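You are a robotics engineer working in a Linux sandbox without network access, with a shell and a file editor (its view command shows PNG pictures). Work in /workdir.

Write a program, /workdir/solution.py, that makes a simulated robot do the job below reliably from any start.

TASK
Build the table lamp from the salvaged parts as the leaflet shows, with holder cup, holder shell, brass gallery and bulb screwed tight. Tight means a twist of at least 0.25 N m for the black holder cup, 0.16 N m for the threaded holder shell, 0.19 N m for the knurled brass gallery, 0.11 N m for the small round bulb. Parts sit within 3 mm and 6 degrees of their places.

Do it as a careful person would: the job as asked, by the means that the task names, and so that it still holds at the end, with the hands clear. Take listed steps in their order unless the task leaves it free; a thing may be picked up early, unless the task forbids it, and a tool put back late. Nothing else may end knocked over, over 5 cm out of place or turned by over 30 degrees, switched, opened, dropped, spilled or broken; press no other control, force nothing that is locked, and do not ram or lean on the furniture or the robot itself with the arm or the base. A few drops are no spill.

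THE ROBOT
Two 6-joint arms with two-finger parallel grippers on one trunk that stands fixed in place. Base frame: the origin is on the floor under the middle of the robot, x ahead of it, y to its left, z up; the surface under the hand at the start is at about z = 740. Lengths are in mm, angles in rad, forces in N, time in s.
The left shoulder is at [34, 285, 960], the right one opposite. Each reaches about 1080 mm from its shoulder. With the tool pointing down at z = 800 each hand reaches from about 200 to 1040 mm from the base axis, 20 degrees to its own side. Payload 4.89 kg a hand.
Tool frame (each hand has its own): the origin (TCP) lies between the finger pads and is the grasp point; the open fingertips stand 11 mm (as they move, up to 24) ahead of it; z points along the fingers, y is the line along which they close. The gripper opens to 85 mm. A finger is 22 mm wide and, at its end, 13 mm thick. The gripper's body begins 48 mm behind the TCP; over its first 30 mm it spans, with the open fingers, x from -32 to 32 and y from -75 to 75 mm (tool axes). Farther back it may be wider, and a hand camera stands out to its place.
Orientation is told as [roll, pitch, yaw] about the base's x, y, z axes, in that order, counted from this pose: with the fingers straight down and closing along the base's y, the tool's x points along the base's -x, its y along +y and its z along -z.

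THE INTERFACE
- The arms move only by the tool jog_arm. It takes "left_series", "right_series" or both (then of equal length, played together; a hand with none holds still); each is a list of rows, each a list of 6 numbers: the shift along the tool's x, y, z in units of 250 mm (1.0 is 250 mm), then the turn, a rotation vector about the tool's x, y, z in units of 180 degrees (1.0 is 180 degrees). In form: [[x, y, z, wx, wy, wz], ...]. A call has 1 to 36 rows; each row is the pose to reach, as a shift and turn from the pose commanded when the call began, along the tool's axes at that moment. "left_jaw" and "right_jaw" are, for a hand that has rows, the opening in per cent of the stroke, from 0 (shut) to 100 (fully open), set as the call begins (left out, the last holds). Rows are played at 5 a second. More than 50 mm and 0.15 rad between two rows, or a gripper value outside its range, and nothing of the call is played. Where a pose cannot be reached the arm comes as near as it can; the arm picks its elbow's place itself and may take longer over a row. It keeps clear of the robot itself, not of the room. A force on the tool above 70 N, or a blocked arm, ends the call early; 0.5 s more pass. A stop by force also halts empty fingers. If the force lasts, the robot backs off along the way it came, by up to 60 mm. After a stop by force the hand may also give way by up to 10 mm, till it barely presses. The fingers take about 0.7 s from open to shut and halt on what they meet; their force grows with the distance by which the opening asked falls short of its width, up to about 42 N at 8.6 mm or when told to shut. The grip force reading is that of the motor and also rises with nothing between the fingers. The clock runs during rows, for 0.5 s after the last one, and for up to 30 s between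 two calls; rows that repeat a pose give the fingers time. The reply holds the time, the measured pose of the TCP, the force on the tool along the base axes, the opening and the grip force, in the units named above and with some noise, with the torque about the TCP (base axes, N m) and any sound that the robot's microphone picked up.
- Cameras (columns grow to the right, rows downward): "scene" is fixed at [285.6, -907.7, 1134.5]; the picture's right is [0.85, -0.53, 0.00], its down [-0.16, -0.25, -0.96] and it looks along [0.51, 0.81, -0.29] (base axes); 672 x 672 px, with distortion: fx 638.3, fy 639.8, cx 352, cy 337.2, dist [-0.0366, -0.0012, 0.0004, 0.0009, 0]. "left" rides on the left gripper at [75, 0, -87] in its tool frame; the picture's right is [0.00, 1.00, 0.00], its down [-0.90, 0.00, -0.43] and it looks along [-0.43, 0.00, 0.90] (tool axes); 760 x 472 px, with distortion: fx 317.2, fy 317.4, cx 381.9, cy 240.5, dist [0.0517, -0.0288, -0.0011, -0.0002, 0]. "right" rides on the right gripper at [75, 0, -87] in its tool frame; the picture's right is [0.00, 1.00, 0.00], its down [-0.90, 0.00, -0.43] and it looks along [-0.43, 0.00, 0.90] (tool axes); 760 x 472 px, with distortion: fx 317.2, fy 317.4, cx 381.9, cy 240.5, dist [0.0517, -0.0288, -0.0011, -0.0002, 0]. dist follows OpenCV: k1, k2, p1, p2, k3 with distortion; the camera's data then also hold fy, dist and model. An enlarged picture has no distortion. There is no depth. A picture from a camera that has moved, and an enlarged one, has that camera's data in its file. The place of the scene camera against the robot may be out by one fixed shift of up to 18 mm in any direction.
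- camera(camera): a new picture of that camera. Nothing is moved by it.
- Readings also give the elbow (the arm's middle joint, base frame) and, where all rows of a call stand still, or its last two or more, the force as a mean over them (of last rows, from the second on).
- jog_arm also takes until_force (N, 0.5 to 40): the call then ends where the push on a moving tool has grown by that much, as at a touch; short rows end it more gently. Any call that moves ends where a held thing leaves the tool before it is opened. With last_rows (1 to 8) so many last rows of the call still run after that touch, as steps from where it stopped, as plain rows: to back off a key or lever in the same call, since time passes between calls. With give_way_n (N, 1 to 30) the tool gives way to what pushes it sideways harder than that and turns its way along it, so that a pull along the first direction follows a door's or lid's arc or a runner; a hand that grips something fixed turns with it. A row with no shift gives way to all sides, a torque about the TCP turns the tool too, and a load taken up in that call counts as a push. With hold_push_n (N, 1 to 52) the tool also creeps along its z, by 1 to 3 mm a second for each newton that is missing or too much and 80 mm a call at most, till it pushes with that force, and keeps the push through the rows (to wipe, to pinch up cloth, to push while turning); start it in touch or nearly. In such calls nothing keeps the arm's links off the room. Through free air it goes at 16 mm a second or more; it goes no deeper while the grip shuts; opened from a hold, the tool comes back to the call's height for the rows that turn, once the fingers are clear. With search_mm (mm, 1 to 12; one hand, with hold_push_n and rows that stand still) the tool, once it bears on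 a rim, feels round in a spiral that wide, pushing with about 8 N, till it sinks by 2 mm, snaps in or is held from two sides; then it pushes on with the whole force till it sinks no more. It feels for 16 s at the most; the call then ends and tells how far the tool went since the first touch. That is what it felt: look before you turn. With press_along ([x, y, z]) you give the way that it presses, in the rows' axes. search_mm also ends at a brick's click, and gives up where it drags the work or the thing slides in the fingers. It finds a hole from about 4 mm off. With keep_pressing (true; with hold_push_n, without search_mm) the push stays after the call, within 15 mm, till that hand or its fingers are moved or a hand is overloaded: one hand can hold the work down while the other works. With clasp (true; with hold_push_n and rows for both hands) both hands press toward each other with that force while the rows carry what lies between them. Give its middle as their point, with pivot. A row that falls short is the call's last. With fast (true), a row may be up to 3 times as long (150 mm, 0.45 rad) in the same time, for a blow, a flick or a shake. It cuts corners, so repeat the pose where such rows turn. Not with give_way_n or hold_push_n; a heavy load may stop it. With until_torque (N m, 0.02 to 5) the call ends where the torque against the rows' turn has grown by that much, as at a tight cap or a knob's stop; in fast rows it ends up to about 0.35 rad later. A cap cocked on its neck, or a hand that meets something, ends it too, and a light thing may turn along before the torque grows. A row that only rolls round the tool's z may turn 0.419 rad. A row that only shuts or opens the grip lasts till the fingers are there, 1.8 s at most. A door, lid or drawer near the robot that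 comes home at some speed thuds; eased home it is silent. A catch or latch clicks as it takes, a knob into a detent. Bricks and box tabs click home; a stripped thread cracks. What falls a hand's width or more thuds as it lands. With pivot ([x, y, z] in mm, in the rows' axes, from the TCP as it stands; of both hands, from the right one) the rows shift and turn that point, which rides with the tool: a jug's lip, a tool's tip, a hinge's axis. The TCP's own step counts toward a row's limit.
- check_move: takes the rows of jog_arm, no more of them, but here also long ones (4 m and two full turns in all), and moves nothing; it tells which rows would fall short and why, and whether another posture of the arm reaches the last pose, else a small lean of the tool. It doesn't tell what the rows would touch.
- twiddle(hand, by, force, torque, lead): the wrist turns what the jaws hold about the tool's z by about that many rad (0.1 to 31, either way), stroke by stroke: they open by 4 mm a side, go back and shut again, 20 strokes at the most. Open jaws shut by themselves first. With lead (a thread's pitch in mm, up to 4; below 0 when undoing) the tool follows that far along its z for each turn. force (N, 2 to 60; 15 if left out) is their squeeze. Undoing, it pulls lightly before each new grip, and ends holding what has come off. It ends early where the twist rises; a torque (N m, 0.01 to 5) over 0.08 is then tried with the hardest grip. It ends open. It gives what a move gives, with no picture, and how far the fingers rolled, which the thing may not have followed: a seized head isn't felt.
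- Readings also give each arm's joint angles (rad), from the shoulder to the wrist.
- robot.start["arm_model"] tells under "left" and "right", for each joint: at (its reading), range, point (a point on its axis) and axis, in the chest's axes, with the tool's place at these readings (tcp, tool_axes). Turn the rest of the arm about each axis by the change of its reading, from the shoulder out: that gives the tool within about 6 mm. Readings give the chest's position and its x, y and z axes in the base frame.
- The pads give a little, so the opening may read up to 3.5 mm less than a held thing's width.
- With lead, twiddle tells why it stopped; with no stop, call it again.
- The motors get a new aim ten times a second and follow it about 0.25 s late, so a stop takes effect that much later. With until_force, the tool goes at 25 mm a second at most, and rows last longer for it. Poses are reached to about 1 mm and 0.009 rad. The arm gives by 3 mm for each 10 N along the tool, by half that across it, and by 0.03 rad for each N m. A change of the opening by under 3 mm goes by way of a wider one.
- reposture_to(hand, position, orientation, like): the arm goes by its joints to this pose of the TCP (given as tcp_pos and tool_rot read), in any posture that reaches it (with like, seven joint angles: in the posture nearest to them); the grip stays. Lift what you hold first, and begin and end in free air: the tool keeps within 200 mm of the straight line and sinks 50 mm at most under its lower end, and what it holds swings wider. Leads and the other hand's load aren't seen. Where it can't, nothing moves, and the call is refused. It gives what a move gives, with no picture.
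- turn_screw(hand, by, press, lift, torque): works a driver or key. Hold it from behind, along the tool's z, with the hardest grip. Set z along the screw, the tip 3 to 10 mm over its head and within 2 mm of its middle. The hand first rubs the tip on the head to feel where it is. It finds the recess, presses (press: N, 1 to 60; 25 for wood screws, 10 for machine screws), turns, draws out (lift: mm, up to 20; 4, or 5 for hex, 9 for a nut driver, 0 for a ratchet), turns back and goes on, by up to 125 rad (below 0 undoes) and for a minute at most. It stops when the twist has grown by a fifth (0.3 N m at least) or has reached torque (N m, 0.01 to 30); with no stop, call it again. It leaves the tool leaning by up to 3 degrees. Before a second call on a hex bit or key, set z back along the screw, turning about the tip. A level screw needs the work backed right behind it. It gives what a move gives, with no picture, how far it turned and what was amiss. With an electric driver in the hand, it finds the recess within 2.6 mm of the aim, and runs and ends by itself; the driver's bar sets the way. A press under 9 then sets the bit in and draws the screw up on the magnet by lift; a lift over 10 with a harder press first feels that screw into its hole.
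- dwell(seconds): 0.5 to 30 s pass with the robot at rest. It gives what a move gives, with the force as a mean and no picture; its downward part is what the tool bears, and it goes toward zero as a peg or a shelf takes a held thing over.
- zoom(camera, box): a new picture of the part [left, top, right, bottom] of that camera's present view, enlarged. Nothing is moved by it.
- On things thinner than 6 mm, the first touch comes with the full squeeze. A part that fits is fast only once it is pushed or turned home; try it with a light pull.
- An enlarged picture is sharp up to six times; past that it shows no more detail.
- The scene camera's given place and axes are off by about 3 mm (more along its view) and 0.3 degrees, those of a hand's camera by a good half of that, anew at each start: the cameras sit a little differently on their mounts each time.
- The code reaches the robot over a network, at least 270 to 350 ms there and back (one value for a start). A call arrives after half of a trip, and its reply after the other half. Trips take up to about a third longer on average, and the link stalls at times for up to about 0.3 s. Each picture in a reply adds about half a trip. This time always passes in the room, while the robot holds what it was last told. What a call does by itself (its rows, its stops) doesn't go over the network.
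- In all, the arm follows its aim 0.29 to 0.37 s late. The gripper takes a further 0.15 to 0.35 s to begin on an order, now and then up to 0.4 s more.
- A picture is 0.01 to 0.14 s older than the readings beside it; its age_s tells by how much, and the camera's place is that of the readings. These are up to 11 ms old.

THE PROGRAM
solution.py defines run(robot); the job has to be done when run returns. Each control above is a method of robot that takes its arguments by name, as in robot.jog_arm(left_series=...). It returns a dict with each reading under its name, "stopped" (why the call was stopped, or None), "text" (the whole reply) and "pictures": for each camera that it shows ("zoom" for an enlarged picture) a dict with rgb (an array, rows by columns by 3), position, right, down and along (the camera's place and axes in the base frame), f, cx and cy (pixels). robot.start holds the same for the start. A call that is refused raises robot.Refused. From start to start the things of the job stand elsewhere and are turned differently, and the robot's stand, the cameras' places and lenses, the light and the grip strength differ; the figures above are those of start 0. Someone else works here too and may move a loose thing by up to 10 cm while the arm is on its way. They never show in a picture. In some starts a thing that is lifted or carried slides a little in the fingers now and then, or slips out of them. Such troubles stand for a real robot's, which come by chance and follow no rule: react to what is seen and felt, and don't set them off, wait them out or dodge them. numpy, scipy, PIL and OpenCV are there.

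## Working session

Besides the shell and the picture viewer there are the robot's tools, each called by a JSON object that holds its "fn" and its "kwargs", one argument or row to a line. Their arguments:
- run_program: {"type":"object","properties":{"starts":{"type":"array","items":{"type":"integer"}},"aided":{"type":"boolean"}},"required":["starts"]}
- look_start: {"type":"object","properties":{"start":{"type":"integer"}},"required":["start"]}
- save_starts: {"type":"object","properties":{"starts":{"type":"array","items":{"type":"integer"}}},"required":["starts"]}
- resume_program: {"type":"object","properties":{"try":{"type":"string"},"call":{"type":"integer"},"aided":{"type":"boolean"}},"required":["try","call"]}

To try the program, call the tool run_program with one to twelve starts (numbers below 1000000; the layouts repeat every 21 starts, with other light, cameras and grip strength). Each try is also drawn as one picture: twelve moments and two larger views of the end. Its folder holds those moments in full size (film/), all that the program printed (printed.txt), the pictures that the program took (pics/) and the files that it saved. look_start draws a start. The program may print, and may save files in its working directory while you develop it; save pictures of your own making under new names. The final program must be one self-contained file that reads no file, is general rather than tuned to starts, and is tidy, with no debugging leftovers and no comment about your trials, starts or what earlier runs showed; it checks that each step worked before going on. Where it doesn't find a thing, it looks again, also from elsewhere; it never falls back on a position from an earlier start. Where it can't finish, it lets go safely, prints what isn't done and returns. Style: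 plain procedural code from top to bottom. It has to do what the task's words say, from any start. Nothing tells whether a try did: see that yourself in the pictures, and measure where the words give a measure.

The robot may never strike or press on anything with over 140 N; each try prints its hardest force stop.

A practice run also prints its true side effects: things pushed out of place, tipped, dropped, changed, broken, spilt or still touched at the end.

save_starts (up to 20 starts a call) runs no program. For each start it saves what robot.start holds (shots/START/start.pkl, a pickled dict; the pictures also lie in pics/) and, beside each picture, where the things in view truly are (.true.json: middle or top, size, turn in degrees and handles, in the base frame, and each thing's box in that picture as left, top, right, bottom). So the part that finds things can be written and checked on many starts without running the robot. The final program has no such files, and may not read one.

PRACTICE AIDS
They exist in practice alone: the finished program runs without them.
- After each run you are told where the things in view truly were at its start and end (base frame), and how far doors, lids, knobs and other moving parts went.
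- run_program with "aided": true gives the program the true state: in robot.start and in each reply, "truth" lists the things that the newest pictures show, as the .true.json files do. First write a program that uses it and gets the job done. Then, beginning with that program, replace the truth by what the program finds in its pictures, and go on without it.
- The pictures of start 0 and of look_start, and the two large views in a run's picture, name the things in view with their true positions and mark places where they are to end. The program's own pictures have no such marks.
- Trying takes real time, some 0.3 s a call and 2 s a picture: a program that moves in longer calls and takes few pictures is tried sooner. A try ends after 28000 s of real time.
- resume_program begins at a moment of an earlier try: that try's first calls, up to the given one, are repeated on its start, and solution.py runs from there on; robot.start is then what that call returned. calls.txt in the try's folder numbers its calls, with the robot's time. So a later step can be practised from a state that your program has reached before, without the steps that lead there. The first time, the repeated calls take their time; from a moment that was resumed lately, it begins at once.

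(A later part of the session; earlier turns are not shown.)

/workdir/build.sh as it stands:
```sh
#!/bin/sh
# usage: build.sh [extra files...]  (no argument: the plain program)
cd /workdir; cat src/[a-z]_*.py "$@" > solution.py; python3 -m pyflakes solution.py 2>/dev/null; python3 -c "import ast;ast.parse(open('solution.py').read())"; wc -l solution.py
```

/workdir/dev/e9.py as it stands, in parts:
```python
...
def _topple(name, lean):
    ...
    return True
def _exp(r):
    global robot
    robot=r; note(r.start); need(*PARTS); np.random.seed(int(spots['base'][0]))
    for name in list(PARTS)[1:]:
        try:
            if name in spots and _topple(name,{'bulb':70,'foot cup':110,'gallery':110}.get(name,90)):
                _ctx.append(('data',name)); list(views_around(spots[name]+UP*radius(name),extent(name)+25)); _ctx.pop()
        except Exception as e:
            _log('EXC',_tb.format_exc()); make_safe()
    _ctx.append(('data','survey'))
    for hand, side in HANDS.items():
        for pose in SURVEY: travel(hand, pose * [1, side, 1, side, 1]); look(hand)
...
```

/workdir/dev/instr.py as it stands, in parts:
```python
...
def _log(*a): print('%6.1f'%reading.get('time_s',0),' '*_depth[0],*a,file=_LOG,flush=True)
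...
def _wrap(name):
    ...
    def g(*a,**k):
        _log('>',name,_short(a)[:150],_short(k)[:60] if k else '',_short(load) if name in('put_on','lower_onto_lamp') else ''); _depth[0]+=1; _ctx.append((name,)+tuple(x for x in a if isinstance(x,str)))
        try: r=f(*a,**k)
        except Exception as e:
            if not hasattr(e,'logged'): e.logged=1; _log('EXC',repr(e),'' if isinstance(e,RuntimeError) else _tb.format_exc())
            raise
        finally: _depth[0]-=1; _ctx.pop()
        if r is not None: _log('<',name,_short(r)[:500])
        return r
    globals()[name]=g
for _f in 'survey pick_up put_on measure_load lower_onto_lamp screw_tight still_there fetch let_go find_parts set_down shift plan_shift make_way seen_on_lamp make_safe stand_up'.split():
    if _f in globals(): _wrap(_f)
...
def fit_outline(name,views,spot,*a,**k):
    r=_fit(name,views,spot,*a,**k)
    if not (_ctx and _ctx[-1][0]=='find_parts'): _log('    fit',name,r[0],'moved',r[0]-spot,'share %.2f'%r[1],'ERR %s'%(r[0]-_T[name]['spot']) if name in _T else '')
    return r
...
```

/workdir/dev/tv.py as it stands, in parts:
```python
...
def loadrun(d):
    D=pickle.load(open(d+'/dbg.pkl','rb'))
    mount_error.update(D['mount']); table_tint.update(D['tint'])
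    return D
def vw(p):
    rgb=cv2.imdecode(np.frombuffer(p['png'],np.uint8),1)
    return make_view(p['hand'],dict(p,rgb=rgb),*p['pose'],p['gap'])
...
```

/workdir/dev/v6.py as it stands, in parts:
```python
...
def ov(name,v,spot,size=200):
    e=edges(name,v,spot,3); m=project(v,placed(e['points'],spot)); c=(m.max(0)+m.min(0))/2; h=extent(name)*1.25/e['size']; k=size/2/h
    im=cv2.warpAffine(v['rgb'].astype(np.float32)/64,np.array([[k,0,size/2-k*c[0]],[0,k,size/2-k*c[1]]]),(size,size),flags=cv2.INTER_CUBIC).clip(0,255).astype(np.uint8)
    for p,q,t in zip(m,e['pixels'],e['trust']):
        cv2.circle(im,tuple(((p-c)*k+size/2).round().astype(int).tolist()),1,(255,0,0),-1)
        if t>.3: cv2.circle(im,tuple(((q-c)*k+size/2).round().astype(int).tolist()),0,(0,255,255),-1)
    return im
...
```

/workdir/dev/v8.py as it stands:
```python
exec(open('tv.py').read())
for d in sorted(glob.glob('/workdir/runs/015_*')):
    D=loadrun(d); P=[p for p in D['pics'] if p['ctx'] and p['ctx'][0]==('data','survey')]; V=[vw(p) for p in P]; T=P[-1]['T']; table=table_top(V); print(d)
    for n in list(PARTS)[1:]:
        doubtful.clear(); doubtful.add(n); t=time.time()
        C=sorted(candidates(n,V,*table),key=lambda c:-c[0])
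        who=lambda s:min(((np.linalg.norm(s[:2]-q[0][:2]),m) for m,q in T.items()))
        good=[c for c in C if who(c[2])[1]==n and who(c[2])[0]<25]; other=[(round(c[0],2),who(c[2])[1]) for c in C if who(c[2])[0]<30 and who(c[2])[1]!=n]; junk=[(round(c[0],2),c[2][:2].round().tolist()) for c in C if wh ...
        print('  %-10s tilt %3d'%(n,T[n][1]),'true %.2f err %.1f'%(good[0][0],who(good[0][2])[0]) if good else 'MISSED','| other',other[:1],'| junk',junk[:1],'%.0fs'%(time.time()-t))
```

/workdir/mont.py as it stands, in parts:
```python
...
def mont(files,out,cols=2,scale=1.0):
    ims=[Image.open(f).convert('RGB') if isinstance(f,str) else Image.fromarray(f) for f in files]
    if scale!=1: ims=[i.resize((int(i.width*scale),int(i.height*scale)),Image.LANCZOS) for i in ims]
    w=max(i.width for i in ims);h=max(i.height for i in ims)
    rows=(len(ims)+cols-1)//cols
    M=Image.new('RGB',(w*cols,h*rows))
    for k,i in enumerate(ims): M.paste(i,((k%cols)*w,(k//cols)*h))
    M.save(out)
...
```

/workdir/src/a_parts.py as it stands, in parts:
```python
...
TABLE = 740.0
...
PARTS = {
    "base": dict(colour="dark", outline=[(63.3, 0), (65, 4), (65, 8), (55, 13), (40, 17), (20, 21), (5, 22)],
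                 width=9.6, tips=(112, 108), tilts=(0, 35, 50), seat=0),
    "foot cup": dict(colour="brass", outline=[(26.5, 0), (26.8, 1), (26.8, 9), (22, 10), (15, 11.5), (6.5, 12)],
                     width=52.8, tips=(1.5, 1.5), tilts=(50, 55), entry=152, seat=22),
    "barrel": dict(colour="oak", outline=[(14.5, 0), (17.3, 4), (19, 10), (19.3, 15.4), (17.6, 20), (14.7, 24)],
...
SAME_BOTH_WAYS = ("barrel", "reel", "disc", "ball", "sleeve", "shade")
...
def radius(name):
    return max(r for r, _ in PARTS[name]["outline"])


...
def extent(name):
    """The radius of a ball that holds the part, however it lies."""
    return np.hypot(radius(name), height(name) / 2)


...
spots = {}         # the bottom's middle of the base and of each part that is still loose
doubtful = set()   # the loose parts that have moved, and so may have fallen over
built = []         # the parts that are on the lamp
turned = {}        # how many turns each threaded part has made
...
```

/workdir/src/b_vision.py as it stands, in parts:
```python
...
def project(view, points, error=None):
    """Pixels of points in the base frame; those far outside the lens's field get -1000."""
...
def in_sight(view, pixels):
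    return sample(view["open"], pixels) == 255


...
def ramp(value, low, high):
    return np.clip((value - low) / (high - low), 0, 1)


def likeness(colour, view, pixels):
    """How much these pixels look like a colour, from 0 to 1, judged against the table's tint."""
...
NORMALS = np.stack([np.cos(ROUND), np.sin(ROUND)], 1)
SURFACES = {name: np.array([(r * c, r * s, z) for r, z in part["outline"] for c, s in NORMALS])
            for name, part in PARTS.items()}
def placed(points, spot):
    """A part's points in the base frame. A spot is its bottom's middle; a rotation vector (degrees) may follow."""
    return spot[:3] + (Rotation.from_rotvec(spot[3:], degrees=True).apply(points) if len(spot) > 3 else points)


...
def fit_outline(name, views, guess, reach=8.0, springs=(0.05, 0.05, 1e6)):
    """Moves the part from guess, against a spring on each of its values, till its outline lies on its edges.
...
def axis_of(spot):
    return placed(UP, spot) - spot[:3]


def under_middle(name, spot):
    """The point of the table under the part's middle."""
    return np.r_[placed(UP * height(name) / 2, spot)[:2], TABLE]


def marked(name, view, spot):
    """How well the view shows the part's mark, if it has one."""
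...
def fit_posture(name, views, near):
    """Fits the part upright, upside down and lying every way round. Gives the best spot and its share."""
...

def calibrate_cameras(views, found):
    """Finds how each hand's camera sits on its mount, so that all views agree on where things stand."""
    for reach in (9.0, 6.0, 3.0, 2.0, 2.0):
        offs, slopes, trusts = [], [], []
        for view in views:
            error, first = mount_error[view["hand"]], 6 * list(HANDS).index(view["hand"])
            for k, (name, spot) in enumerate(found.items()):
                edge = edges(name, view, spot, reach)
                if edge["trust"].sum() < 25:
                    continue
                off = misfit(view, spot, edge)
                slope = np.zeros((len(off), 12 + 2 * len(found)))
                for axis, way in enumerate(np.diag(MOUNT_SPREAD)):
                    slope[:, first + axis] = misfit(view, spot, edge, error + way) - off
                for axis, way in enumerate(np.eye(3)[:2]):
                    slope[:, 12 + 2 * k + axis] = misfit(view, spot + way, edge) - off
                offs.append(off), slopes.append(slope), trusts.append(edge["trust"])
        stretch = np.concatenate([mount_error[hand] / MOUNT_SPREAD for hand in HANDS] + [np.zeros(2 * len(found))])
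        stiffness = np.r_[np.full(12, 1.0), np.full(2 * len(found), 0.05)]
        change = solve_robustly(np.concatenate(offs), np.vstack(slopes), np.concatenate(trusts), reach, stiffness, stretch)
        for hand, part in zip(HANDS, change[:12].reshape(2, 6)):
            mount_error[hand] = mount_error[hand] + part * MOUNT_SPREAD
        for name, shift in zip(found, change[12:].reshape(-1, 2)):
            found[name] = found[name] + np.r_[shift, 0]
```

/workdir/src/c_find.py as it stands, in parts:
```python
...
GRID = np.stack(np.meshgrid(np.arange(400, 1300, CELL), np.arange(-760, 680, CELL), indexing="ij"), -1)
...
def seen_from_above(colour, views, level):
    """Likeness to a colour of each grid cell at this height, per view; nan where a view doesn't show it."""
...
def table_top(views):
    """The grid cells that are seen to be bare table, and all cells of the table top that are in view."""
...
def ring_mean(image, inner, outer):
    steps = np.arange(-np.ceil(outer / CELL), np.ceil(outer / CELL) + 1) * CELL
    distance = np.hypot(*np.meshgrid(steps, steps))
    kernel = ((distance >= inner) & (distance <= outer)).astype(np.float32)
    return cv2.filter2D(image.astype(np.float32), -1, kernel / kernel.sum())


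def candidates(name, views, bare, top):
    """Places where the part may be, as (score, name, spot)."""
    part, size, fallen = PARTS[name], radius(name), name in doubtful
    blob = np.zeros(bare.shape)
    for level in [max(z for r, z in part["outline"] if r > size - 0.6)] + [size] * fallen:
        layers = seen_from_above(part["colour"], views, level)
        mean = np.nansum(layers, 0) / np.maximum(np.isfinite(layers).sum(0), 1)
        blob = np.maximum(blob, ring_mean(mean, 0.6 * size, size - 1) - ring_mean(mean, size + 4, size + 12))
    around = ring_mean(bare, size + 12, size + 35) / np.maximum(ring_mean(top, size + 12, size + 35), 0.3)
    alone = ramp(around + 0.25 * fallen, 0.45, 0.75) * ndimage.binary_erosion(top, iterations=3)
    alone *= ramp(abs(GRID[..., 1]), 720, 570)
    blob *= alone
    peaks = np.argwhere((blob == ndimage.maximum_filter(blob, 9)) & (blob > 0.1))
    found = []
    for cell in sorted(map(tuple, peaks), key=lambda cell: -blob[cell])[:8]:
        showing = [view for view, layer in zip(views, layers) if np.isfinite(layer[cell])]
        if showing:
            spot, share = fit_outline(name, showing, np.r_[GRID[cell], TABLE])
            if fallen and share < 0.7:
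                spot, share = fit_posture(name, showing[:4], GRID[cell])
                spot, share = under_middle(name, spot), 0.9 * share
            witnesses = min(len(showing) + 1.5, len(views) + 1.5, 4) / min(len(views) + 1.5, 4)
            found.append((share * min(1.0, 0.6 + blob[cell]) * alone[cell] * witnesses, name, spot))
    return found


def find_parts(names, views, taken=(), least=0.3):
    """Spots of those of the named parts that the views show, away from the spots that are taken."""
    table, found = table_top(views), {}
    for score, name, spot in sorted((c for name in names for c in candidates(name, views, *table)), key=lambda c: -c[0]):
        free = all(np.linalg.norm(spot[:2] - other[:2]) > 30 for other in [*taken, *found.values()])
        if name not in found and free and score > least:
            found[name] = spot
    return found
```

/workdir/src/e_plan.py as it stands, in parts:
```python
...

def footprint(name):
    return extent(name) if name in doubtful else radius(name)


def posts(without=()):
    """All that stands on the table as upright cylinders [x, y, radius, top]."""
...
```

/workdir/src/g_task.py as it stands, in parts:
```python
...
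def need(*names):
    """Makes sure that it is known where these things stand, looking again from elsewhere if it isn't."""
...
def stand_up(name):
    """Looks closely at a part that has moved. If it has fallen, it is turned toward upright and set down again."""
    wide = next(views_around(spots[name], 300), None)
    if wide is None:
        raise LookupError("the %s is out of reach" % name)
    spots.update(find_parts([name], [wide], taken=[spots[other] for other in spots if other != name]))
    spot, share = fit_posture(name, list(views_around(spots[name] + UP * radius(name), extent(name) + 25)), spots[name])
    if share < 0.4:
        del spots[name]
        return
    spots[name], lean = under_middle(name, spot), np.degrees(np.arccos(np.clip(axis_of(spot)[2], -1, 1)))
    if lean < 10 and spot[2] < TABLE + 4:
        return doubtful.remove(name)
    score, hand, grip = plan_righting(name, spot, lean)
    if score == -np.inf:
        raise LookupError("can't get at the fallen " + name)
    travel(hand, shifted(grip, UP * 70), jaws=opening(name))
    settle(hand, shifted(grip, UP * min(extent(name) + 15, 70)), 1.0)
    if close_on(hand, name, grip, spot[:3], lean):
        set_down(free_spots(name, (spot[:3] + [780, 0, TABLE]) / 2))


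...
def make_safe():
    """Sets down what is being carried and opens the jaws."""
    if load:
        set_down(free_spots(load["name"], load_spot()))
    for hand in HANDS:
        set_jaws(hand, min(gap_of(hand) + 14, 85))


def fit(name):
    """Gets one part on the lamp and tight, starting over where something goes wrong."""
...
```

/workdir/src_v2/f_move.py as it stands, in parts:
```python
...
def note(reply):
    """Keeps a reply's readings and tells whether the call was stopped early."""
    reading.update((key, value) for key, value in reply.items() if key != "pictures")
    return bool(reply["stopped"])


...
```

View /tmp/a.png

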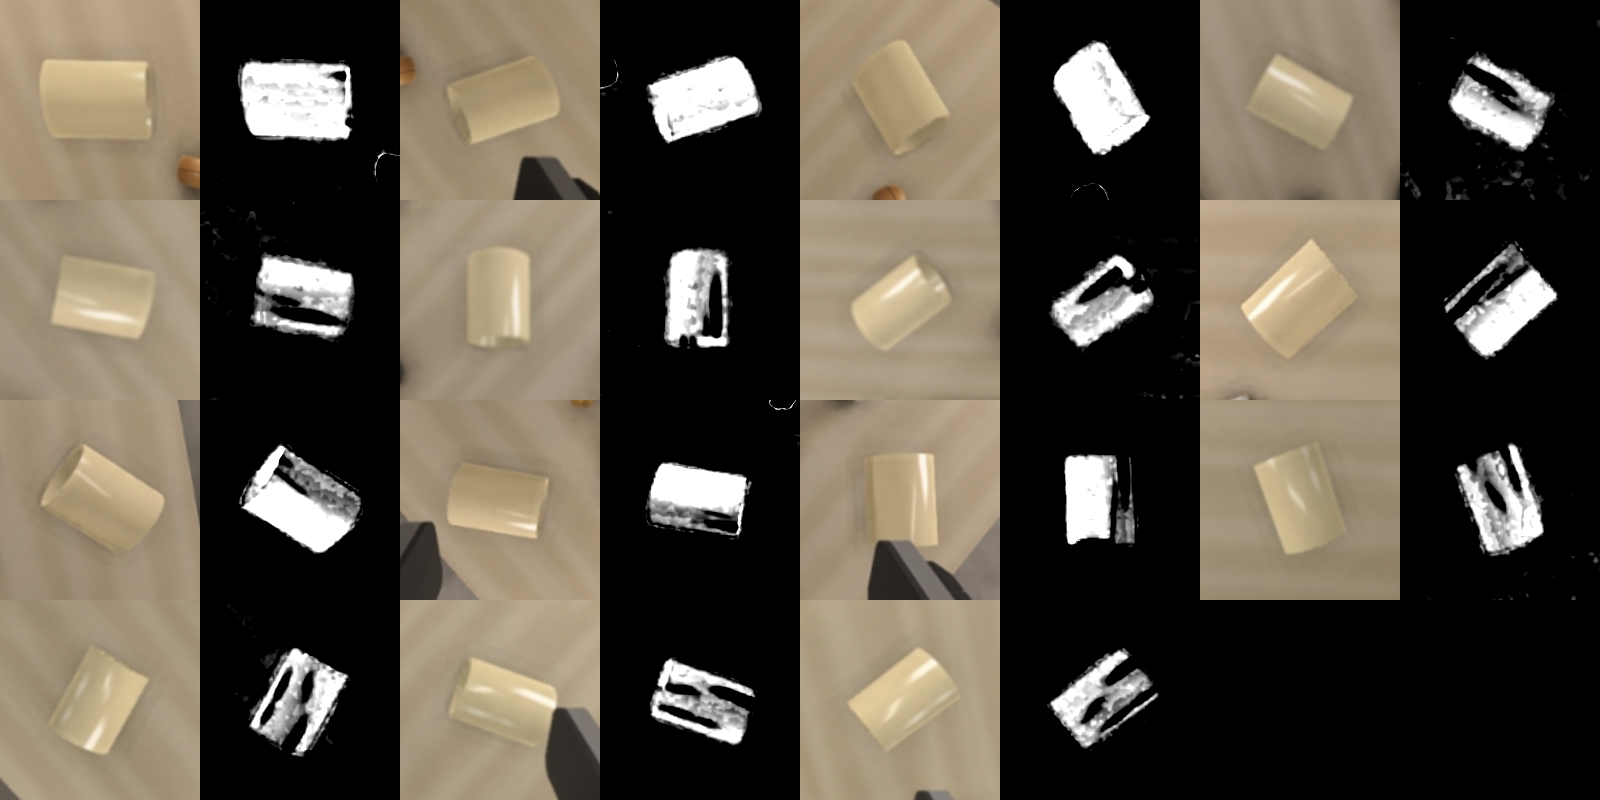

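```bash
cd /workdir && python3 - <<'E'
p='src/c_find.py'; s=open(p).read()
old=s[s.index("def candidates"):s.index("def find_parts")]
new='''def candidates(name, views, bare, top):
    """Places where the part may be, as (score, name, spot)."""
    part, size, room, fallen = PARTS[name], radius(name), footprint(name), name in doubtful
    upright = max(z for r, z in part["outline"] if r > size - 0.6), 0.6 * size, size - 1, size + 4
    lying = size, 0, (size + room) / 2, room + 2
    blob = np.zeros(bare.shape)
    for level, inner, outer, beyond in [upright] + [lying] * fallen:
        layers = seen_from_above(part["colour"], views, level)
        mean = np.nansum(layers, 0) / np.maximum(np.isfinite(layers).sum(0), 1)
        blob = np.maximum(blob, ring_mean(mean, inner, outer) - ring_mean(mean, beyond, beyond + 8))
    around = ring_mean(bare, room + 12, room + 35) / np.maximum(ring_mean(top, room + 12, room + 35), 0.3)
    alone = ramp(around + 0.25 * fallen, 0.45, 0.75) * ndimage.binary_erosion(top, iterations=3)
    alone *= ramp(abs(GRID[..., 1]), 720, 570)
    blob *= alone
    peaks = np.argwhere((blob == ndimage.maximum_filter(blob, 9)) & (blob > 0.1))
    found = []
    for cell in sorted(map(tuple, peaks), key=lambda cell: -blob[cell])[:8]:
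        showing = [view for view, layer in zip(views, layers) if np.isfinite(layer[cell])]
        if showing:
            spot, share = fit_outline(name, showing, np.r_[GRID[cell], TABLE])
            if fallen and share < 0.7:
                showing.sort(key=lambda view: np.linalg.norm(view["place"][:2] - GRID[cell]))
                spot, share = fit_posture(name, showing[:3], GRID[cell])
                spot, share = under_middle(name, spot), 0.9 * share
            witnesses = min(len(showing) + 1.5, len(views) + 1.5, 4) / min(len(views) + 1.5, 4)
            found.append((share * min(1.0, 0.6 + blob[cell]) * alone[cell] * witnesses, name, spot))
    return found


'''
s=s.replace(old,new); open(p,'w').write(s)
p='src/e_plan.py'; s=open(p).read()
fp='''def footprint(name):
    return extent(name) if name in doubtful else radius(name)


'''
s=s.replace(fp,''); open(p,'w').write(s)
p='src/c_find.py'; s=open(p).read()
s=s.replace("def candidates(",fp+"def candidates("); open(p,'w').write(s)
E
cd dev; sed -i "s#glob.glob('/workdir/runs/015_\*')#glob.glob('/workdir/runs/015_start'+sys.argv[1])#" v8.py; export OMP_NUM_THREADS=1 OPENBLAS_NUM_THREADS=1; (python3 v8.py '10[01]' > /tmp/o1 &  python3 v8.py '1?[!1]' > /tmp/o2; wait); cat /tmp/o1 /tmp/o2
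```

```text
/workdir/runs/015_start100
  foot cup   tilt 180 true 0.76 err 0.9 | other [(np.float64(0.54), 'gallery')] | junk [(np.float64(0.14), [1111.0, 91.0])] 7s
  barrel     tilt  90 true 0.84 err 0.3 | other [(np.float64(0.31), 'wooden bulb stand')] | junk [(np.float64(0.08), [982.0, 687.0])] 6s
  reel       tilt  90 true 0.43 err 1.5 | other [] | junk [] 2s
  disc       tilt  90 true 0.72 err 0.4 | other [(np.float64(0.41), 'bulb')] | junk [(np.float64(0.35), [1156.0, -268.0])] 10s
  ball       tilt   0 true 0.84 err 0.8 | other [] | junk [] 0s
  sleeve     tilt   0 true 0.72 err 0.5 | other [(np.float64(0.52), 'gallery')] | junk [] 9s
  holder cup tilt  90 true 0.71 err 1.0 | other [(np.float64(0.44), 'shell')] | junk [(np.float64(0.22), [919.0, -124.0])] 8s
  insert     tilt  90 true 0.73 err 0.5 | other [(np.float64(0.41), 'disc')] | junk [(np.float64(0.35), [1096.0, 109.0])] 10s
  shell      tilt  98 true 0.49 err 0.8 | other [(np.float64(0.28), 'holder cup')] | junk [(np.float64(0.24), [843.0, -80.0])] 11s
  gallery    tilt 180 true 0.86 err 1.0 | other [(np.float64(0.62), 'foot cup')] | junk [(np.float64(0.19), [986.0, -251.0])] 12s
  bulb       tilt  79 true 0.70 err 1.9 | other [(np.float64(0.06), 'insert')] | junk [(np.float64(0.13), [1107.0, 39.0])] 12s
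  shade      tilt  90 true 0.63 err 1.3 | other [] | junk [(np.float64(0.13), [1226.0, 295.0])] 12s
/workdir/runs/015_start101
  foot cup   tilt 180 true 0.89 err 1.6 | other [(np.float64(0.44), 'gallery')] | junk [(np.float64(0.12), [1041.0, 66.0])] 9s
  barrel     tilt  90 true 0.80 err 0.8 | other [(np.float64(0.27), 'wooden bulb stand')] | junk [] 4s
  reel       tilt  90 true 0.50 err 2.5 | other [] | junk [(np.float64(0.1), [1277.0, -264.0])] 2s
  disc       tilt  90 true 0.78 err 1.2 | other [(np.float64(0.5), 'insert')] | junk [(np.float64(0.34), [1034.0, -295.0])] 9s
  ball       tilt 180 true 0.84 err 1.2 | other [] | junk [(np.float64(0.13), [733.0, -149.0])] 2s
  sleeve     tilt  90 true 0.48 err 1.3 | other [(np.float64(0.47), 'gallery')] | junk [] 10s
  holder cup tilt  90 true 0.44 err 3.6 | other [(np.float64(0.47), 'shell')] | junk [(np.float64(0.26), [1048.0, -261.0])] 8s
  insert     tilt  90 true 0.73 err 0.5 | other [(np.float64(0.5), 'disc')] | junk [(np.float64(0.36), [1031.0, -217.0])] 9s
  shell      tilt  95 true 0.36 err 8.3 | other [(np.float64(0.2), 'gallery')] | junk [(np.float64(0.33), [1056.0, -261.0])] 10s
  gallery    tilt 180 true 0.87 err 2.0 | other [(np.float64(0.6), 'foot cup')] | junk [(np.float64(0.06), [806.0, 680.0])] 9s
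  bulb       tilt  78 true 0.62 err 1.5 | other [(np.float64(0.22), 'disc')] | junk [(np.float64(0.21), [1040.0, 96.0])] 10s
  shade      tilt  90 true 0.27 err 2.2 | other [] | junk [(np.float64(0.16), [1135.0, 289.0])] 6s
/workdir/runs/015_start100
  foot cup   tilt 180 true 0.76 err 0.9 | other [(np.float64(0.54), 'gallery')] | junk [(np.float64(0.14), [1111.0, 91.0])] 9s
  barrel     tilt  90 true 0.84 err 0.3 | other [(np.float64(0.31), 'wooden bulb stand')] | junk [(np.float64(0.08), [982.0, 687.0])] 6s
  reel       tilt  90 true 0.43 err 1.5 | other [] | junk [] 2s
  disc       tilt  90 true 0.72 err 0.4 | other [(np.float64(0.41), 'bulb')] | junk [(np.float64(0.35), [1156.0, -268.0])] 10s
  ball       tilt   0 true 0.84 err 0.8 | other [] | junk [] 1s
  sleeve     tilt   0 true 0.72 err 0.5 | other [(np.float64(0.52), 'gallery')] | junk [] 9s
  holder cup tilt  90 true 0.71 err 1.0 | other [(np.float64(0.44), 'shell')] | junk [(np.float64(0.22), [919.0, -124.0])] 8s
  insert     tilt  90 true 0.73 err 0.5 | other [(np.float64(0.41), 'disc')] | junk [(np.float64(0.35), [1096.0, 109.0])] 11s
  shell      tilt  98 true 0.49 err 0.8 | other [(np.float64(0.28), 'holder cup')] | junk [(np.float64(0.24), [843.0, -80.0])] 12s
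  gallery    tilt 180 true 0.86 err 1.0 | other [(np.float64(0.62), 'foot cup')] | junk [(np.float64(0.19), [986.0, -251.0])] 12s
  bulb       tilt  79 true 0.70 err 1.9 | other [(np.float64(0.06), 'insert')] | junk [(np.float64(0.13), [1107.0, 39.0])] 12s
  shade      tilt  90 true 0.63 err 1.3 | other [] | junk [(np.float64(0.13), [1226.0, 295.0])] 10s
/workdir/runs/015_start108
  foot cup   tilt 180 true 0.88 err 1.2 | other [(np.float64(0.63), 'gallery')] | junk [(np.float64(0.13), [772.0, 606.0])] 9s
  barrel     tilt  90 true 0.79 err 0.7 | other [(np.float64(0.29), 'wooden bulb stand')] | junk [(np.float64(0.13), [940.0, 645.0])] 8s
  reel       tilt  90 true 0.53 err 2.4 | other [] | junk [(np.float64(0.11), [923.0, 622.0])] 4s
  disc       tilt  90 true 0.83 err 0.5 | other [(np.float64(0.42), 'insert')] | junk [(np.float64(0.4), [963.0, -233.0])] 9s
  ball       tilt 180 true 0.82 err 0.7 | other [] | junk [(np.float64(0.12), [668.0, -183.0])] 4s
  sleeve     tilt  90 true 0.75 err 0.8 | other [(np.float64(0.37), 'foot cup')] | junk [(np.float64(0.32), [773.0, 628.0])] 9s
  holder cup tilt  90 true 0.79 err 0.9 | other [(np.float64(0.42), 'shell')] | junk [(np.float64(0.3), [987.0, -205.0])] 9s
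  insert     tilt  90 true 0.75 err 0.5 | other [(np.float64(0.47), 'bulb')] | junk [(np.float64(0.33), [1289.0, -544.0])] 9s
  shell      tilt  96 true 0.48 err 1.3 | other [(np.float64(0.37), 'holder cup')] | junk [(np.float64(0.38), [993.0, -200.0])] 10s
  gallery    tilt  90 true 0.65 err 1.3 | other [(np.float64(0.57), 'foot cup')] | junk [(np.float64(0.15), [777.0, 625.0])] 9s
  bulb       tilt  78 true 0.70 err 2.6 | other [(np.float64(0.17), 'insert')] | junk [(np.float64(0.19), [1072.0, 139.0])] 9s
  shade      tilt  90 true 0.39 err 12.5 | other [] | junk [] 2s
/workdir/runs/015_start110
  foot cup   tilt   0 true 0.87 err 0.8 | other [(np.float64(0.5), 'gallery')] | junk [] 8s
  barrel     tilt  90 true 0.78 err 0.9 | other [(np.float64(0.34), 'wooden bulb stand')] | junk [] 4s
  reel       tilt  90 true 0.56 err 3.8 | other [] | junk [] 1s
  disc       tilt  90 true 0.74 err 1.4 | other [(np.float64(0.39), 'insert')] | junk [(np.float64(0.34), [973.0, 149.0])] 10s
  ball       tilt 180 true 0.83 err 0.8 | other [] | junk [(np.float64(0.11), [809.0, 67.0])] 2s
  sleeve     tilt  90 true 0.48 err 3.6 | other [(np.float64(0.41), 'gallery')] | junk [] 9s
  holder cup tilt  90 true 0.53 err 3.2 | other [(np.float64(0.37), 'gallery')] | junk [(np.float64(0.28), [1075.0, -186.0])] 8s
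  insert     tilt  90 true 0.60 err 0.6 | other [(np.float64(0.31), 'bulb')] | junk [(np.float64(0.34), [1075.0, -221.0])] 9s
  shell      tilt  96 true 0.32 err 0.9 | other [(np.float64(0.22), 'holder cup')] | junk [(np.float64(0.32), [814.0, 66.0])] 11s
  gallery    tilt 180 true 0.87 err 0.1 | other [(np.float64(0.54), 'foot cup')] | junk [(np.float64(0.14), [832.0, -178.0])] 10s
  bulb       tilt  79 true 0.67 err 12.0 | other [(np.float64(0.08), 'insert')] | junk [(np.float64(0.24), [988.0, 159.0])] 10s
  shade      tilt  90 true 0.36 err 14.3 | other [] | junk [(np.float64(0.11), [1142.0, 259.0])] 3s
```

```bash
cd /workdir/dev; cat > v10.py <<'E'
exec(open('v6.py').read().split("if __name__")[0])
n=sys.argv[1]; ims=[]
_fp=fit_posture
def fit_posture(name,views,near):
    s,sh=_fp(name,views,near)
    if np.linalg.norm(near[:2]-T[n][0][:2])<35:
        print('near err',near[:2]-T[n][0][:2],'->',under_middle(n,s)[:2]-T[n][0][:2],'axis',axis_of(s),'share %.2f'%sh); ims.extend(ov(n,v,s) for v in (views*3)[:3])
    return s,sh
for d in sorted(glob.glob('/workdir/runs/015_*')):
    D=loadrun(d); P=[p for p in D['pics'] if p['ctx'] and p['ctx'][0]==('data','survey')]; V=[vw(p) for p in P]; T=P[-1]['T']; table=table_top(V); print(d)
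    doubtful.add(n); C=sorted(candidates(n,V,*table),key=lambda c:-c[0]); print([(round(c[0],2),(c[2]-T[n][0])[:2].round().tolist()) for c in C[:3]])
mont(ims,'/tmp/a.png',6)
E
python3 v10.py shade
```

```text
/workdir/runs/015_start100
near err [ 1. -1.] -> [ 1.02 -0.82] axis [-0.94  0.34  0.  ] share 0.70
[(np.float64(0.63), [1.0, -1.0]), (np.float64(0.13), [367.0, 798.0]), (np.float64(0.13), [283.0, 698.0])]
/workdir/runs/015_start101
near err [1. 0.] -> [1.52 1.57] axis [0.43 0.9  0.02] share 0.30
[(np.float64(0.27), [2.0, 2.0]), (np.float64(0.16), [256.0, 629.0]), (np.float64(0.1), [166.0, 954.0])]
/workdir/runs/015_start108
near err [2. 2.] -> [ -3.46 -12.03] axis [-0.77 -0.63  0.1 ] share 0.43
[(np.float64(0.39), [-3.0, -12.0])]
/workdir/runs/015_start110
near err [2. 3.] -> [-11.52   8.51] axis [-0.99 -0.04  0.16] share 0.40
[(np.float64(0.36), [-12.0, 9.0]), (np.float64(0.11), [440.0, 562.0])]
```

View /tmp/a.png

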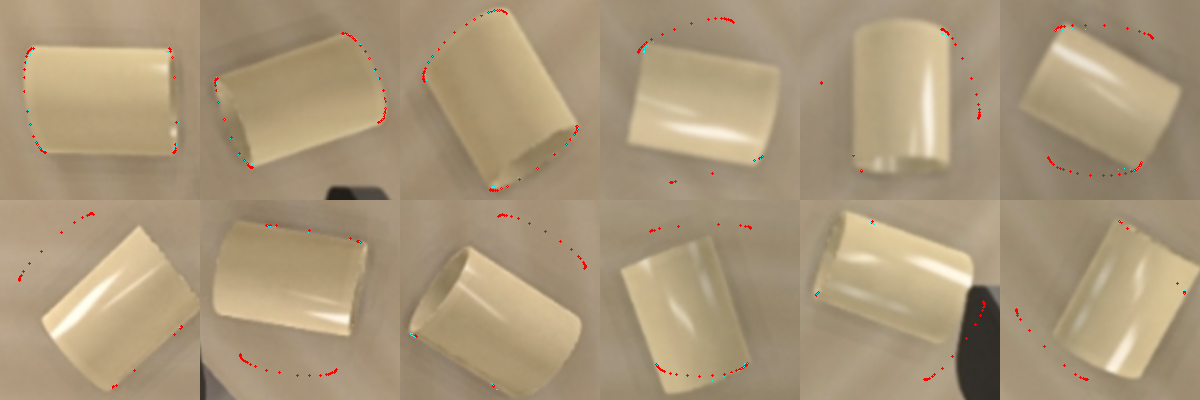

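```bash
cd /workdir && python3 - <<'E'
p='src/b_vision.py'; s=open(p).read()
old=s[s.index("def fit_posture"):s.index("def calibrate_cameras")]
new='''def filled(name, view, spot):
    """How much more the view has the part's colour inside its outline than around it."""
    pixels = project(view, placed(SURFACES[name], spot))
    middle = pixels.mean(0)
    rim = NORMALS / (NORMALS @ NORMALS.T / ((pixels - middle) @ NORMALS.T + 0.1).max(0)).max(1, keepdims=True)
    rings = middle + np.multiply.outer([0.6, 0.87, 1.13, 1.4], rim)
    like = likeness(PARTS[name]["colour"], view, rings) * in_sight(view, rings)
    return like[:2].mean() - like[2:].mean()


def fit_posture(name, views, near):
    """Fits the part upright, upside down and lying every way round. Gives the best spot and how well it fits."""
    solid, fits = np.vstack([SURFACES[name], np.zeros(3)]), []
    for turn in [(0, 0), (180, 0), *PARTS[name].get("lying", 90) * NORMALS[::3]]:
        guess = np.r_[0, 0, 0, turn, 0]
        guess[:3] = np.r_[near[:2] - under_middle(name, guess)[:2], TABLE - placed(solid, guess)[:, 2].min()]
        spot, share = fit_outline(name, views, guess, 10, (0.05, 0.05, 0.5, 0.05, 0.05, 0.05))
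        mark, fill = np.mean([(marked(name, view, spot), filled(name, view, spot)) for view in views], 0)
        afloat = min(0.1 * abs(placed(solid, spot)[:, 2].min() - TABLE), 0.3)
        if name not in SAME_BOTH_WAYS or axis_of(spot)[2] > -0.5:
            fits.append((share + fill + mark - afloat + 0.05 * (not any(turn)), spot, (share + fill) / 2))
    return max(fits, key=lambda fit: fit[0])[1:]


'''
s=s.replace(old,new); open(p,'w').write(s)
E
cd dev; sed -i 's/round(c\[0\],2)/round(float(c[0]),2)/g' v8.py; export OMP_NUM_THREADS=1 OPENBLAS_NUM_THREADS=1; python3 v10.py shade; (python3 v8.py '10[01]' > /tmp/o1 &  (python3 v8.py '108'; python3 v8.py 110) > /tmp/o2; wait); cat /tmp/o1 /tmp/o2
```

```text
/workdir/runs/015_start100
near err [ 1. -1.] -> [ 1.02 -0.82] axis [-0.94  0.34  0.  ] share 0.84
[(np.float64(0.75), [1.0, -1.0]), (np.float64(0.1), [283.0, 698.0]), (np.float64(0.09), [367.0, 798.0])]
/workdir/runs/015_start101
near err [1. 0.] -> [2.54 2.26] axis [-0.62  0.78 -0.03] share 0.58
[(np.float64(0.52), [3.0, 2.0]), (np.float64(0.08), [256.0, 629.0]), (np.float64(0.07), [-93.0, 956.0])]
/workdir/runs/015_start108
near err [2. 2.] -> [-0.79  0.58] axis [-0.66  0.74 -0.11] share 0.64
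[(np.float64(0.57), [-1.0, 1.0])]
/workdir/runs/015_start110
near err [2. 3.] -> [-1.66  0.17] axis [-0.94 -0.32 -0.08] share 0.54
[(np.float64(0.48), [-2.0, 0.0]), (np.float64(0.08), [434.0, 558.0])]
/workdir/runs/015_start100
  foot cup   tilt 180 true 0.76 err 0.9 | other [(0.52, 'gallery')] | junk [(0.11, [1112.0, 88.0])] 8s
  barrel     tilt  90 true 0.84 err 0.3 | other [(0.31, 'wooden bulb stand')] | junk [(0.06, [982.0, 687.0])] 6s
  reel       tilt  90 true 0.58 err 1.5 | other [] | junk [] 2s
  disc       tilt  90 true 0.74 err 0.3 | other [(0.51, 'bulb')] | junk [(0.37, [1093.0, 109.0])] 10s
  ball       tilt   0 true 0.84 err 0.8 | other [] | junk [] 1s
  sleeve     tilt   0 true 0.72 err 0.5 | other [(0.44, 'gallery')] | junk [] 11s
  holder cup tilt  90 true 0.73 err 1.0 | other [(0.47, 'shell')] | junk [(0.23, [919.0, -124.0])] 13s
  insert     tilt  90 true 0.68 err 0.5 | other [(0.41, 'disc')] | junk [(0.39, [1155.0, -273.0])] 13s
  shell      tilt  98 true 0.60 err 0.8 | other [(0.34, 'holder cup')] | junk [(0.27, [865.0, -137.0])] 14s
  gallery    tilt 180 true 0.73 err 1.0 | other [(0.76, 'foot cup')] | junk [(0.13, [1110.0, 92.0])] 10s
  bulb       tilt  79 true 0.72 err 1.9 | other [(0.06, 'insert')] | junk [(0.39, [1112.0, 115.0])] 9s
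  shade      tilt  90 true 0.75 err 1.3 | other [] | junk [(0.1, [1142.0, 195.0])] 11s
/workdir/runs/015_start101
  foot cup   tilt 180 true 0.89 err 1.6 | other [(0.42, 'gallery')] | junk [(0.13, [1049.0, 55.0])] 10s
  barrel     tilt  90 true 0.84 err 0.8 | other [(0.26, 'wooden bulb stand')] | junk [] 5s
  reel       tilt  90 true 0.55 err 2.5 | other [] | junk [(0.1, [1277.0, -264.0])] 4s
  disc       tilt  90 true 0.78 err 1.2 | other [(0.44, 'insert')] | junk [(0.36, [1037.0, -301.0])] 15s
  ball       tilt 180 true 0.84 err 1.2 | other [] | junk [(0.12, [733.0, -149.0])] 3s
  sleeve     tilt  90 true 0.66 err 1.3 | other [(0.36, 'gallery')] | junk [] 15s
  holder cup tilt  90 true 0.53 err 2.6 | other [(0.43, 'shell')] | junk [(0.25, [795.0, -211.0])] 14s
  insert     tilt  90 true 0.73 err 0.5 | other [(0.6, 'disc')] | junk [(0.37, [1037.0, -297.0])] 15s
  shell      tilt  95 true 0.63 err 1.7 | other [(0.26, 'holder cup')] | junk [(0.35, [1056.0, -261.0])] 12s
  gallery    tilt 180 true 0.74 err 2.0 | other [(0.75, 'foot cup')] | junk [(0.08, [804.0, 676.0])] 10s
  bulb       tilt  78 true 0.67 err 1.5 | other [(0.32, 'disc')] | junk [(0.34, [1040.0, 96.0])] 13s
  shade      tilt  90 true 0.52 err 3.4 | other [] | junk [(0.08, [1135.0, 289.0])] 7s
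/workdir/runs/015_start108
  foot cup   tilt 180 true 0.89 err 1.2 | other [(0.6, 'gallery')] | junk [(0.25, [758.0, 617.0])] 10s
  barrel     tilt  90 true 0.82 err 0.7 | other [(0.26, 'wooden bulb stand')] | junk [(0.16, [940.0, 645.0])] 9s
  reel       tilt  90 true 0.66 err 2.4 | other [] | junk [(0.07, [920.0, 603.0])] 4s
  disc       tilt  90 true 0.84 err 0.5 | other [(0.45, 'bulb')] | junk [(0.41, [1079.0, 138.0])] 12s
  ball       tilt 180 true 0.82 err 0.7 | other [] | junk [(0.12, [668.0, -183.0])] 5s
  sleeve     tilt  90 true 0.81 err 0.8 | other [(0.46, 'gallery')] | junk [(0.34, [773.0, 628.0])] 11s
  holder cup tilt  90 true 0.75 err 0.9 | other [(0.46, 'shell')] | junk [(0.26, [987.0, -205.0])] 11s
  insert     tilt  90 true 0.77 err 0.5 | other [(0.45, 'disc')] | junk [(0.41, [965.0, -235.0])] 9s
  shell      tilt  96 true 0.61 err 1.3 | other [(0.38, 'holder cup')] | junk [(0.51, [990.0, -198.0])] 13s
  gallery    tilt  90 true 0.75 err 1.3 | other [(0.73, 'foot cup')] | junk [(0.16, [751.0, 611.0])] 10s
  bulb       tilt  78 true 0.62 err 0.1 | other [(0.22, 'insert')] | junk [(0.37, [1099.0, 136.0])] 12s
  shade      tilt  90 true 0.57 err 1.0 | other [] | junk [] 2s
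/workdir/runs/015_start110
  foot cup   tilt   0 true 0.87 err 0.8 | other [(0.45, 'gallery')] | junk [] 12s
  barrel     tilt  90 true 0.83 err 0.9 | other [(0.31, 'wooden bulb stand')] | junk [] 7s
  reel       tilt  90 true 0.66 err 3.8 | other [] | junk [] 3s
  disc       tilt  90 true 0.71 err 1.4 | other [(0.45, 'insert')] | junk [(0.36, [1077.0, -228.0])] 15s
  ball       tilt 180 true 0.83 err 0.8 | other [] | junk [(0.1, [809.0, 67.0])] 3s
  sleeve     tilt  90 true 0.66 err 1.0 | other [(0.34, 'gallery')] | junk [] 16s
  holder cup tilt  90 true 0.61 err 3.2 | other [(0.47, 'shell')] | junk [(0.2, [815.0, 79.0])] 14s
  insert     tilt  90 true 0.61 err 0.6 | other [(0.36, 'disc')] | junk [(0.36, [970.0, 151.0])] 14s
  shell      tilt  96 true 0.51 err 0.9 | other [(0.31, 'holder cup')] | junk [(0.32, [1077.0, -183.0])] 12s
  gallery    tilt 180 true 0.76 err 0.1 | other [(0.72, 'foot cup')] | junk [(0.07, [832.0, -178.0])] 10s
  bulb       tilt  79 true 0.68 err 12.0 | other [(0.33, 'insert')] | junk [(0.35, [988.0, 159.0])] 11s
  shade      tilt  90 true 0.48 err 1.7 | other [] | junk [(0.08, [1136.0, 255.0])] 2s
```

```bash
cd /workdir/dev; export OMP_NUM_THREADS=1 OPENBLAS_NUM_THREADS=1; python3 v6.py
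```

```text
no views /workdir/runs/015_start100 insert
foot cup
   100 views 3 share 0.97 lean 180 (true 180) heading 239 (laid 70) err [-0.4  0.1] low 0.9  1.6s
   101 views 3 share 0.98 lean 180 (true 180) heading 173 (laid 270) err [0.2 1. ] low 0.8  1.9s
   108 views 3 share 0.97 lean 180 (true 180) heading 103 (laid 180) err [-0.3  0.5] low 0.9  2.2s
barrel
   100 views 3 share 0.97 lean 90 (true 90) heading 240 (laid 240) err [0.2 0.2] low 0.9  1.6s
   101 views 3 share 0.93 lean 92 (true 90) heading 359 (laid 180) err [0.4 0.2] low 0.1  2.4s
   108 views 3 share 0.94 lean 90 (true 90) heading 360 (laid 180) err [0.2 0. ] low 0.4  1.7s
   110 views 3 share 0.95 lean 91 (true 90) heading 98 (laid 100) err [-0.6 -0.6] low 0.1  2.1s
reel
   100 views 3 share 0.90 lean 89 (true 90) heading 332 (laid 330) err [0.1 0.4] low 1.0  1.7s
   101 views 3 share 0.91 lean 90 (true 90) heading 142 (laid 140) err [0.4 0.2] low -0.3  2.4s
   108 views 3 share 0.81 lean 93 (true 90) heading 347 (laid 170) err [-0.6  0.1] low 0.8  1.6s
   110 views 3 share 0.83 lean 89 (true 90) heading 152 (laid 150) err [ 0.2 -0.6] low 0.8  2.1s
disc
   100 views 3 share 0.81 lean 91 (true 90) heading 240 (laid 60) err [-0.2 -0.1] low 0.3  2.2s
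   101 views 1 share 0.97 lean 89 (true 90) heading 53 (laid 230) err [-0.1  0.4] low -0.1  0.9s
   108 views 3 share 0.89 lean 90 (true 90) heading 251 (laid 250) err [-0.1  0. ] low -0.6  1.7s
   110 views 3 share 0.83 lean 91 (true 90) heading 188 (laid 190) err [ 0.  -0.3] low 0.9  1.9s
ball
   100 views 3 share 0.98 lean 2 (true 0) heading 316 (laid 290) err [-0.6 -0.3] low 0.7  1.9s
   101 views 3 share 0.98 lean 2 (true 180) heading 222 (laid 200) err [-0.   1.3] low 1.6  1.9s
   108 views 3 share 0.98 lean 1 (true 180) heading 243 (laid 220) err [0.3 0.3] low 0.9  1.6s
   110 views 3 share 0.97 lean 2 (true 180) heading 238 (laid 240) err [ 0.1 -0.2] low 1.7  2.5s
holder cup
   100 views 3 share 0.86 lean 90 (true 90) heading 271 (laid 270) err [-0.8 -0.1] low 0.0  2.1s
   101 views 3 share 0.87 lean 90 (true 90) heading 138 (laid 140) err [1.1 0.8] low 0.0  1.5s
   108 views 3 share 0.86 lean 91 (true 90) heading 274 (laid 270) err [-0.8  0.3] low -0.3  1.5s
   110 views 2 share 0.83 lean 91 (true 90) heading 180 (laid 180) err [ 0.4 -0.4] low -0.5  1.5s
shell
   100 views 3 share 0.86 lean 98 (true 98) heading 38 (laid 40) err [-0.3 -0. ] low -0.6  1.7s
   101 views 3 share 0.86 lean 95 (true 95) heading 101 (laid 100) err [0.4 0.7] low 0.6  1.6s
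   108 views 3 share 0.84 lean 94 (true 96) heading 151 (laid 150) err [ 0.3 -0.1] low 0.3  1.6s
   110 views 3 share 0.88 lean 95 (true 96) heading 330 (laid 330) err [ 0.7 -0.7] low 1.0  1.8s
gallery
   100 views 2 share 0.92 lean 179 (true 180) heading 237 (laid 180) err [-0.2  0.8] low 0.3  1.1s
   101 views 3 share 0.92 lean 180 (true 180) heading 13 (laid 120) err [0.9 0.9] low -0.1  1.6s
   108 views 3 share 0.95 lean 90 (true 90) heading 291 (laid 290) err [0.2 1. ] low 0.3  1.5s
   110 views 3 share 0.91 lean 179 (true 180) heading 106 (laid 280) err [-0.1 -0.3] low -0.3  1.9s
bulb
   100 views 2 share 0.87 lean 80 (true 79) heading 208 (laid 220) err [ 0.3 -1.8] low -0.8  1.5s
   101 views 2 share 0.80 lean 79 (true 78) heading 132 (laid 130) err [0.6 1.3] low 0.2  1.2s
   108 views 3 share 0.80 lean 79 (true 78) heading 136 (laid 130) err [0.7 0.3] low -0.4  2.1s
   110 views 3 share 0.75 lean 79 (true 79) heading 317 (laid 320) err [0.2 0.9] low -0.0  2.2s
shade
   100 views 3 share 0.88 lean 89 (true 90) heading 160 (laid 160) err [0.2 0.6] low 0.3  1.6s
   101 views 3 share 0.87 lean 89 (true 90) heading 130 (laid 130) err [1.  0.6] low -0.8  2.2s
   108 views 3 share 0.78 lean 90 (true 90) heading 130 (laid 130) err [ 0.7 -0.1] low 0.2  1.8s
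   110 views 3 share 0.78 lean 89 (true 90) heading 200 (laid 20) err [-0.5  0.3] low -0.3  2.1s
sleeve
   101 views 3 share 1.00 lean 89 (true 90) heading 268 (laid 90) err [0.5 0.9] low 0.7  1.7s
   108 views 3 share 0.99 lean 88 (true 90) heading 35 (laid 220) err [-0.7  0.9] low 0.0  1.5s
   110 views 3 share 1.00 lean 89 (true 90) heading 93 (laid 90) err [0.1 0.1] low 1.0  2.4s
insert
   101 views 3 share 0.80 lean 90 (true 90) heading 19 (laid 20) err [0.1 0.1] low 0.0  1.7s
   108 views 3 share 0.83 lean 90 (true 90) heading 22 (laid 20) err [0.3 0.5] low 0.2  1.6s
   110 views 3 share 0.85 lean 90 (true 90) heading 280 (laid 280) err [-0.2 -0.3] low -0.2  2.4s
```

```bash
cd /workdir && python3 - <<'E'
p='src/a_parts.py'; s=open(p).read()
s=s.replace('''built = []  ''','''ruled_out = {name: [] for name in PARTS}   # spots where a closer look didn't show the part
built = []  ''')
open(p,'w').write(s)
p='src/c_find.py'; s=open(p).read()
s=s.replace("for other in [*taken, *found.values()])","for other in [*taken, *ruled_out[name], *found.values()])")
open(p,'w').write(s)
p='src/g_task.py'; s=open(p).read()
s=s.replace('''    if share < 0.4:
        del spots[name]
        return
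''','''    if share < 0.55:
        return ruled_out[name].append(spots.pop(name))
''')
open(p,'w').write(s)
E
grep -l "slipped" runs/*/log.txt; for f in $(grep -l "slipped" runs/01[34]*/log.txt); do echo == $f; grep -B7 -A0 "EXC.*slipped" $f | cut -c1-190; done
```

```text
runs/014_start35/log.txt
runs/014_start41/log.txt
runs/014_start8/log.txt
runs/015_start110/log.txt
== runs/014_start35/log.txt
 110.7   < pick_up True
 110.7   > put_on ()  {hand left, name foot cup, tilt 50.00, offset [-13.1   0.   21.8]}
 112.7        #39 l 5  [709.2 222.3 862.8 -40.1  50. ] F [ 0.2 -0.2 -0.4] Tz -0.02 gap 52.6  
 112.7          T foot cup [703. 228. 839.] tilt 0 yaw 63.0  inhand [-8.2  0.3 17.9]
 117.5        #40 l 17  [ 679.  -114.9  947.  -129.4   49.9] F [0.6 0.3 1. ] Tz -0.02 gap 18.3 ng left the tool; the commanded pose is now the measured one 
 117.5          T foot cup [ 694. -117.  740.] tilt 0 yaw -56.0 
 117.5          T holder cup [640. -97. 740.] tilt 0 yaw -121.0 
 117.5    EXC RuntimeError('the foot cup slipped out of the fingers') 
== runs/014_start41/log.txt
 192.5        #81 l 1 until_force=8 [ 743.3  149.1  767.1 -150.2   40.1] F [0.1 0.1 0. ] Tz -0.01 gap 69.3  
 193.7        #82 l 1  [ 743.9  151.   765.5 -149.7   39.6] F [ 0.3 -0.6  0.3] Tz 0.02 gap 69.3  
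 196.0        #83 l 1 left_jaw=0.0 [ 743.7  151.2  766.3 -149.8   39.6] F [0.3 0.2 0.5] Tz -0.02 gap 51.6  
 196.0   < pick_up True
 196.0   > put_on ()  {hand left, name reel, tilt 40.00, offset [-13.3   0.   23.1]}
 198.4        #84 l 5  [ 742.9  152.1  862.4 -149.9   39.7] F [ 0.5 -0.1 -0.3] Tz 0.03 gap 0.2 ng left the tool; the commanded pose is now the measured one 
 198.4          T reel [738. 162. 740.] tilt 0 yaw -45.0 
 198.4    EXC RuntimeError('the reel slipped out of the fingers') 
--
 279.7        #120 l 1  [740.5 158.5 766.4 -60.   39.8] F [0.4 0.6 0. ] Tz 0.01 gap 70.3  
 280.9        #121 l 1  [739.9 158.  765.3 -60.   39.8] F [-0.6  0.7  0.1] Tz -0.01 gap 70.3  
 283.3        #122 l 1 left_jaw=0.0 [740.1 157.7 765.4 -59.9  40.2] F [-0.6  0.4  0.1] Tz 0.04 gap 50.2  
 283.3   < pick_up True
 283.3   > put_on ()  {hand left, name reel, tilt 40.00, offset [-12.9   0.   22.4]}
 285.6        #123 l 5  [740.8 156.9 861.5 -60.1  40. ] F [ 0.  -0.4  0. ] Tz -0.03 gap 0.1 ng left the tool; the commanded pose is now the measured one 
 285.6          T reel [733. 168. 740.] tilt 0 yaw -43.0 
 285.6    EXC RuntimeError('the reel slipped out of the fingers') 
== runs/014_start8/log.txt
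 567.6        #268 l 1 until_force=8 [ 617.3 -244.4  780.3   -0.1    0.1] F [0.  0.  0.7] Tz 0.02 gap 48.3  
 568.9        #269 l 1  [ 618.7 -242.7  778.1   -0.1    0. ] F [ 0.5 -0.2 -0.1] Tz 0.0 gap 48.3  
 570.7        #270 l 1 left_jaw=0.0 [ 618.7 -242.7  778.4    0.     0. ] F [-0.4  0.3  0.1] Tz 0.01 gap 29.5  
 570.7   < pick_up True
 570.7   > put_on ()  {hand left, name insert, tilt 0.00, offset [ 0.3  0.  38.4]}
 572.9        #271 l 5  [ 619.8 -243.   865.4   -0.     0.1] F [-0.1  0.2 -0.5] Tz -0.01 gap 0.9  
 572.9          T insert [ 618. -293.  740.] tilt 107 yaw -26.0 
 572.9    EXC RuntimeError('the insert slipped out of the fingers') 
```

```bash
cd /workdir && python3 - <<'E'
s=open('dev/e9.py').read()
s=s[:s.index("def _exp")]+'''_job=_run
def _exp(r):
    global robot
    robot=r; note(r.start); need(*PARTS); np.random.seed(int(spots['base'][0]))
    for name in list(PARTS)[1:]:
        try:
            if name in spots: _topple(name,{'bulb':70,'foot cup':110,'gallery':np.random.choice([90,110])}.get(name,90))
        except Exception as e:
            _log('EXC',_tb.format_exc()); make_safe()
    r.start=dict(r.start,**reading,) ; r.start['stopped']=None
    _job(r)
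_run=_exp
'''
open('dev/e10.py','w').write(s)
s=open('dev/instr.py').read()
s=s.replace("make_safe stand_up'","make_safe stand_up fit_posture plan_righting close_on'")
s=s.replace("if not (_ctx and _ctx[-1][0]=='find_parts'): _log('    fit',name,r[0],'moved',r[0]-spot,","if not (_ctx and _ctx[-1][0] in('find_parts','fit_posture')): _log('    fit',name,r[0],'moved',r[0]-spot,")
s=s.replace("        _log('>',name,","        if name=='fit_posture' and _ctx[-1][0]=='find_parts':\n            return f(*a,**k)\n        _log('>',name,")
open('dev/instr.py','w').write(s)
E
./build.sh dev/instr.py dev/e10.py
```

```text
1265 solution.py
```

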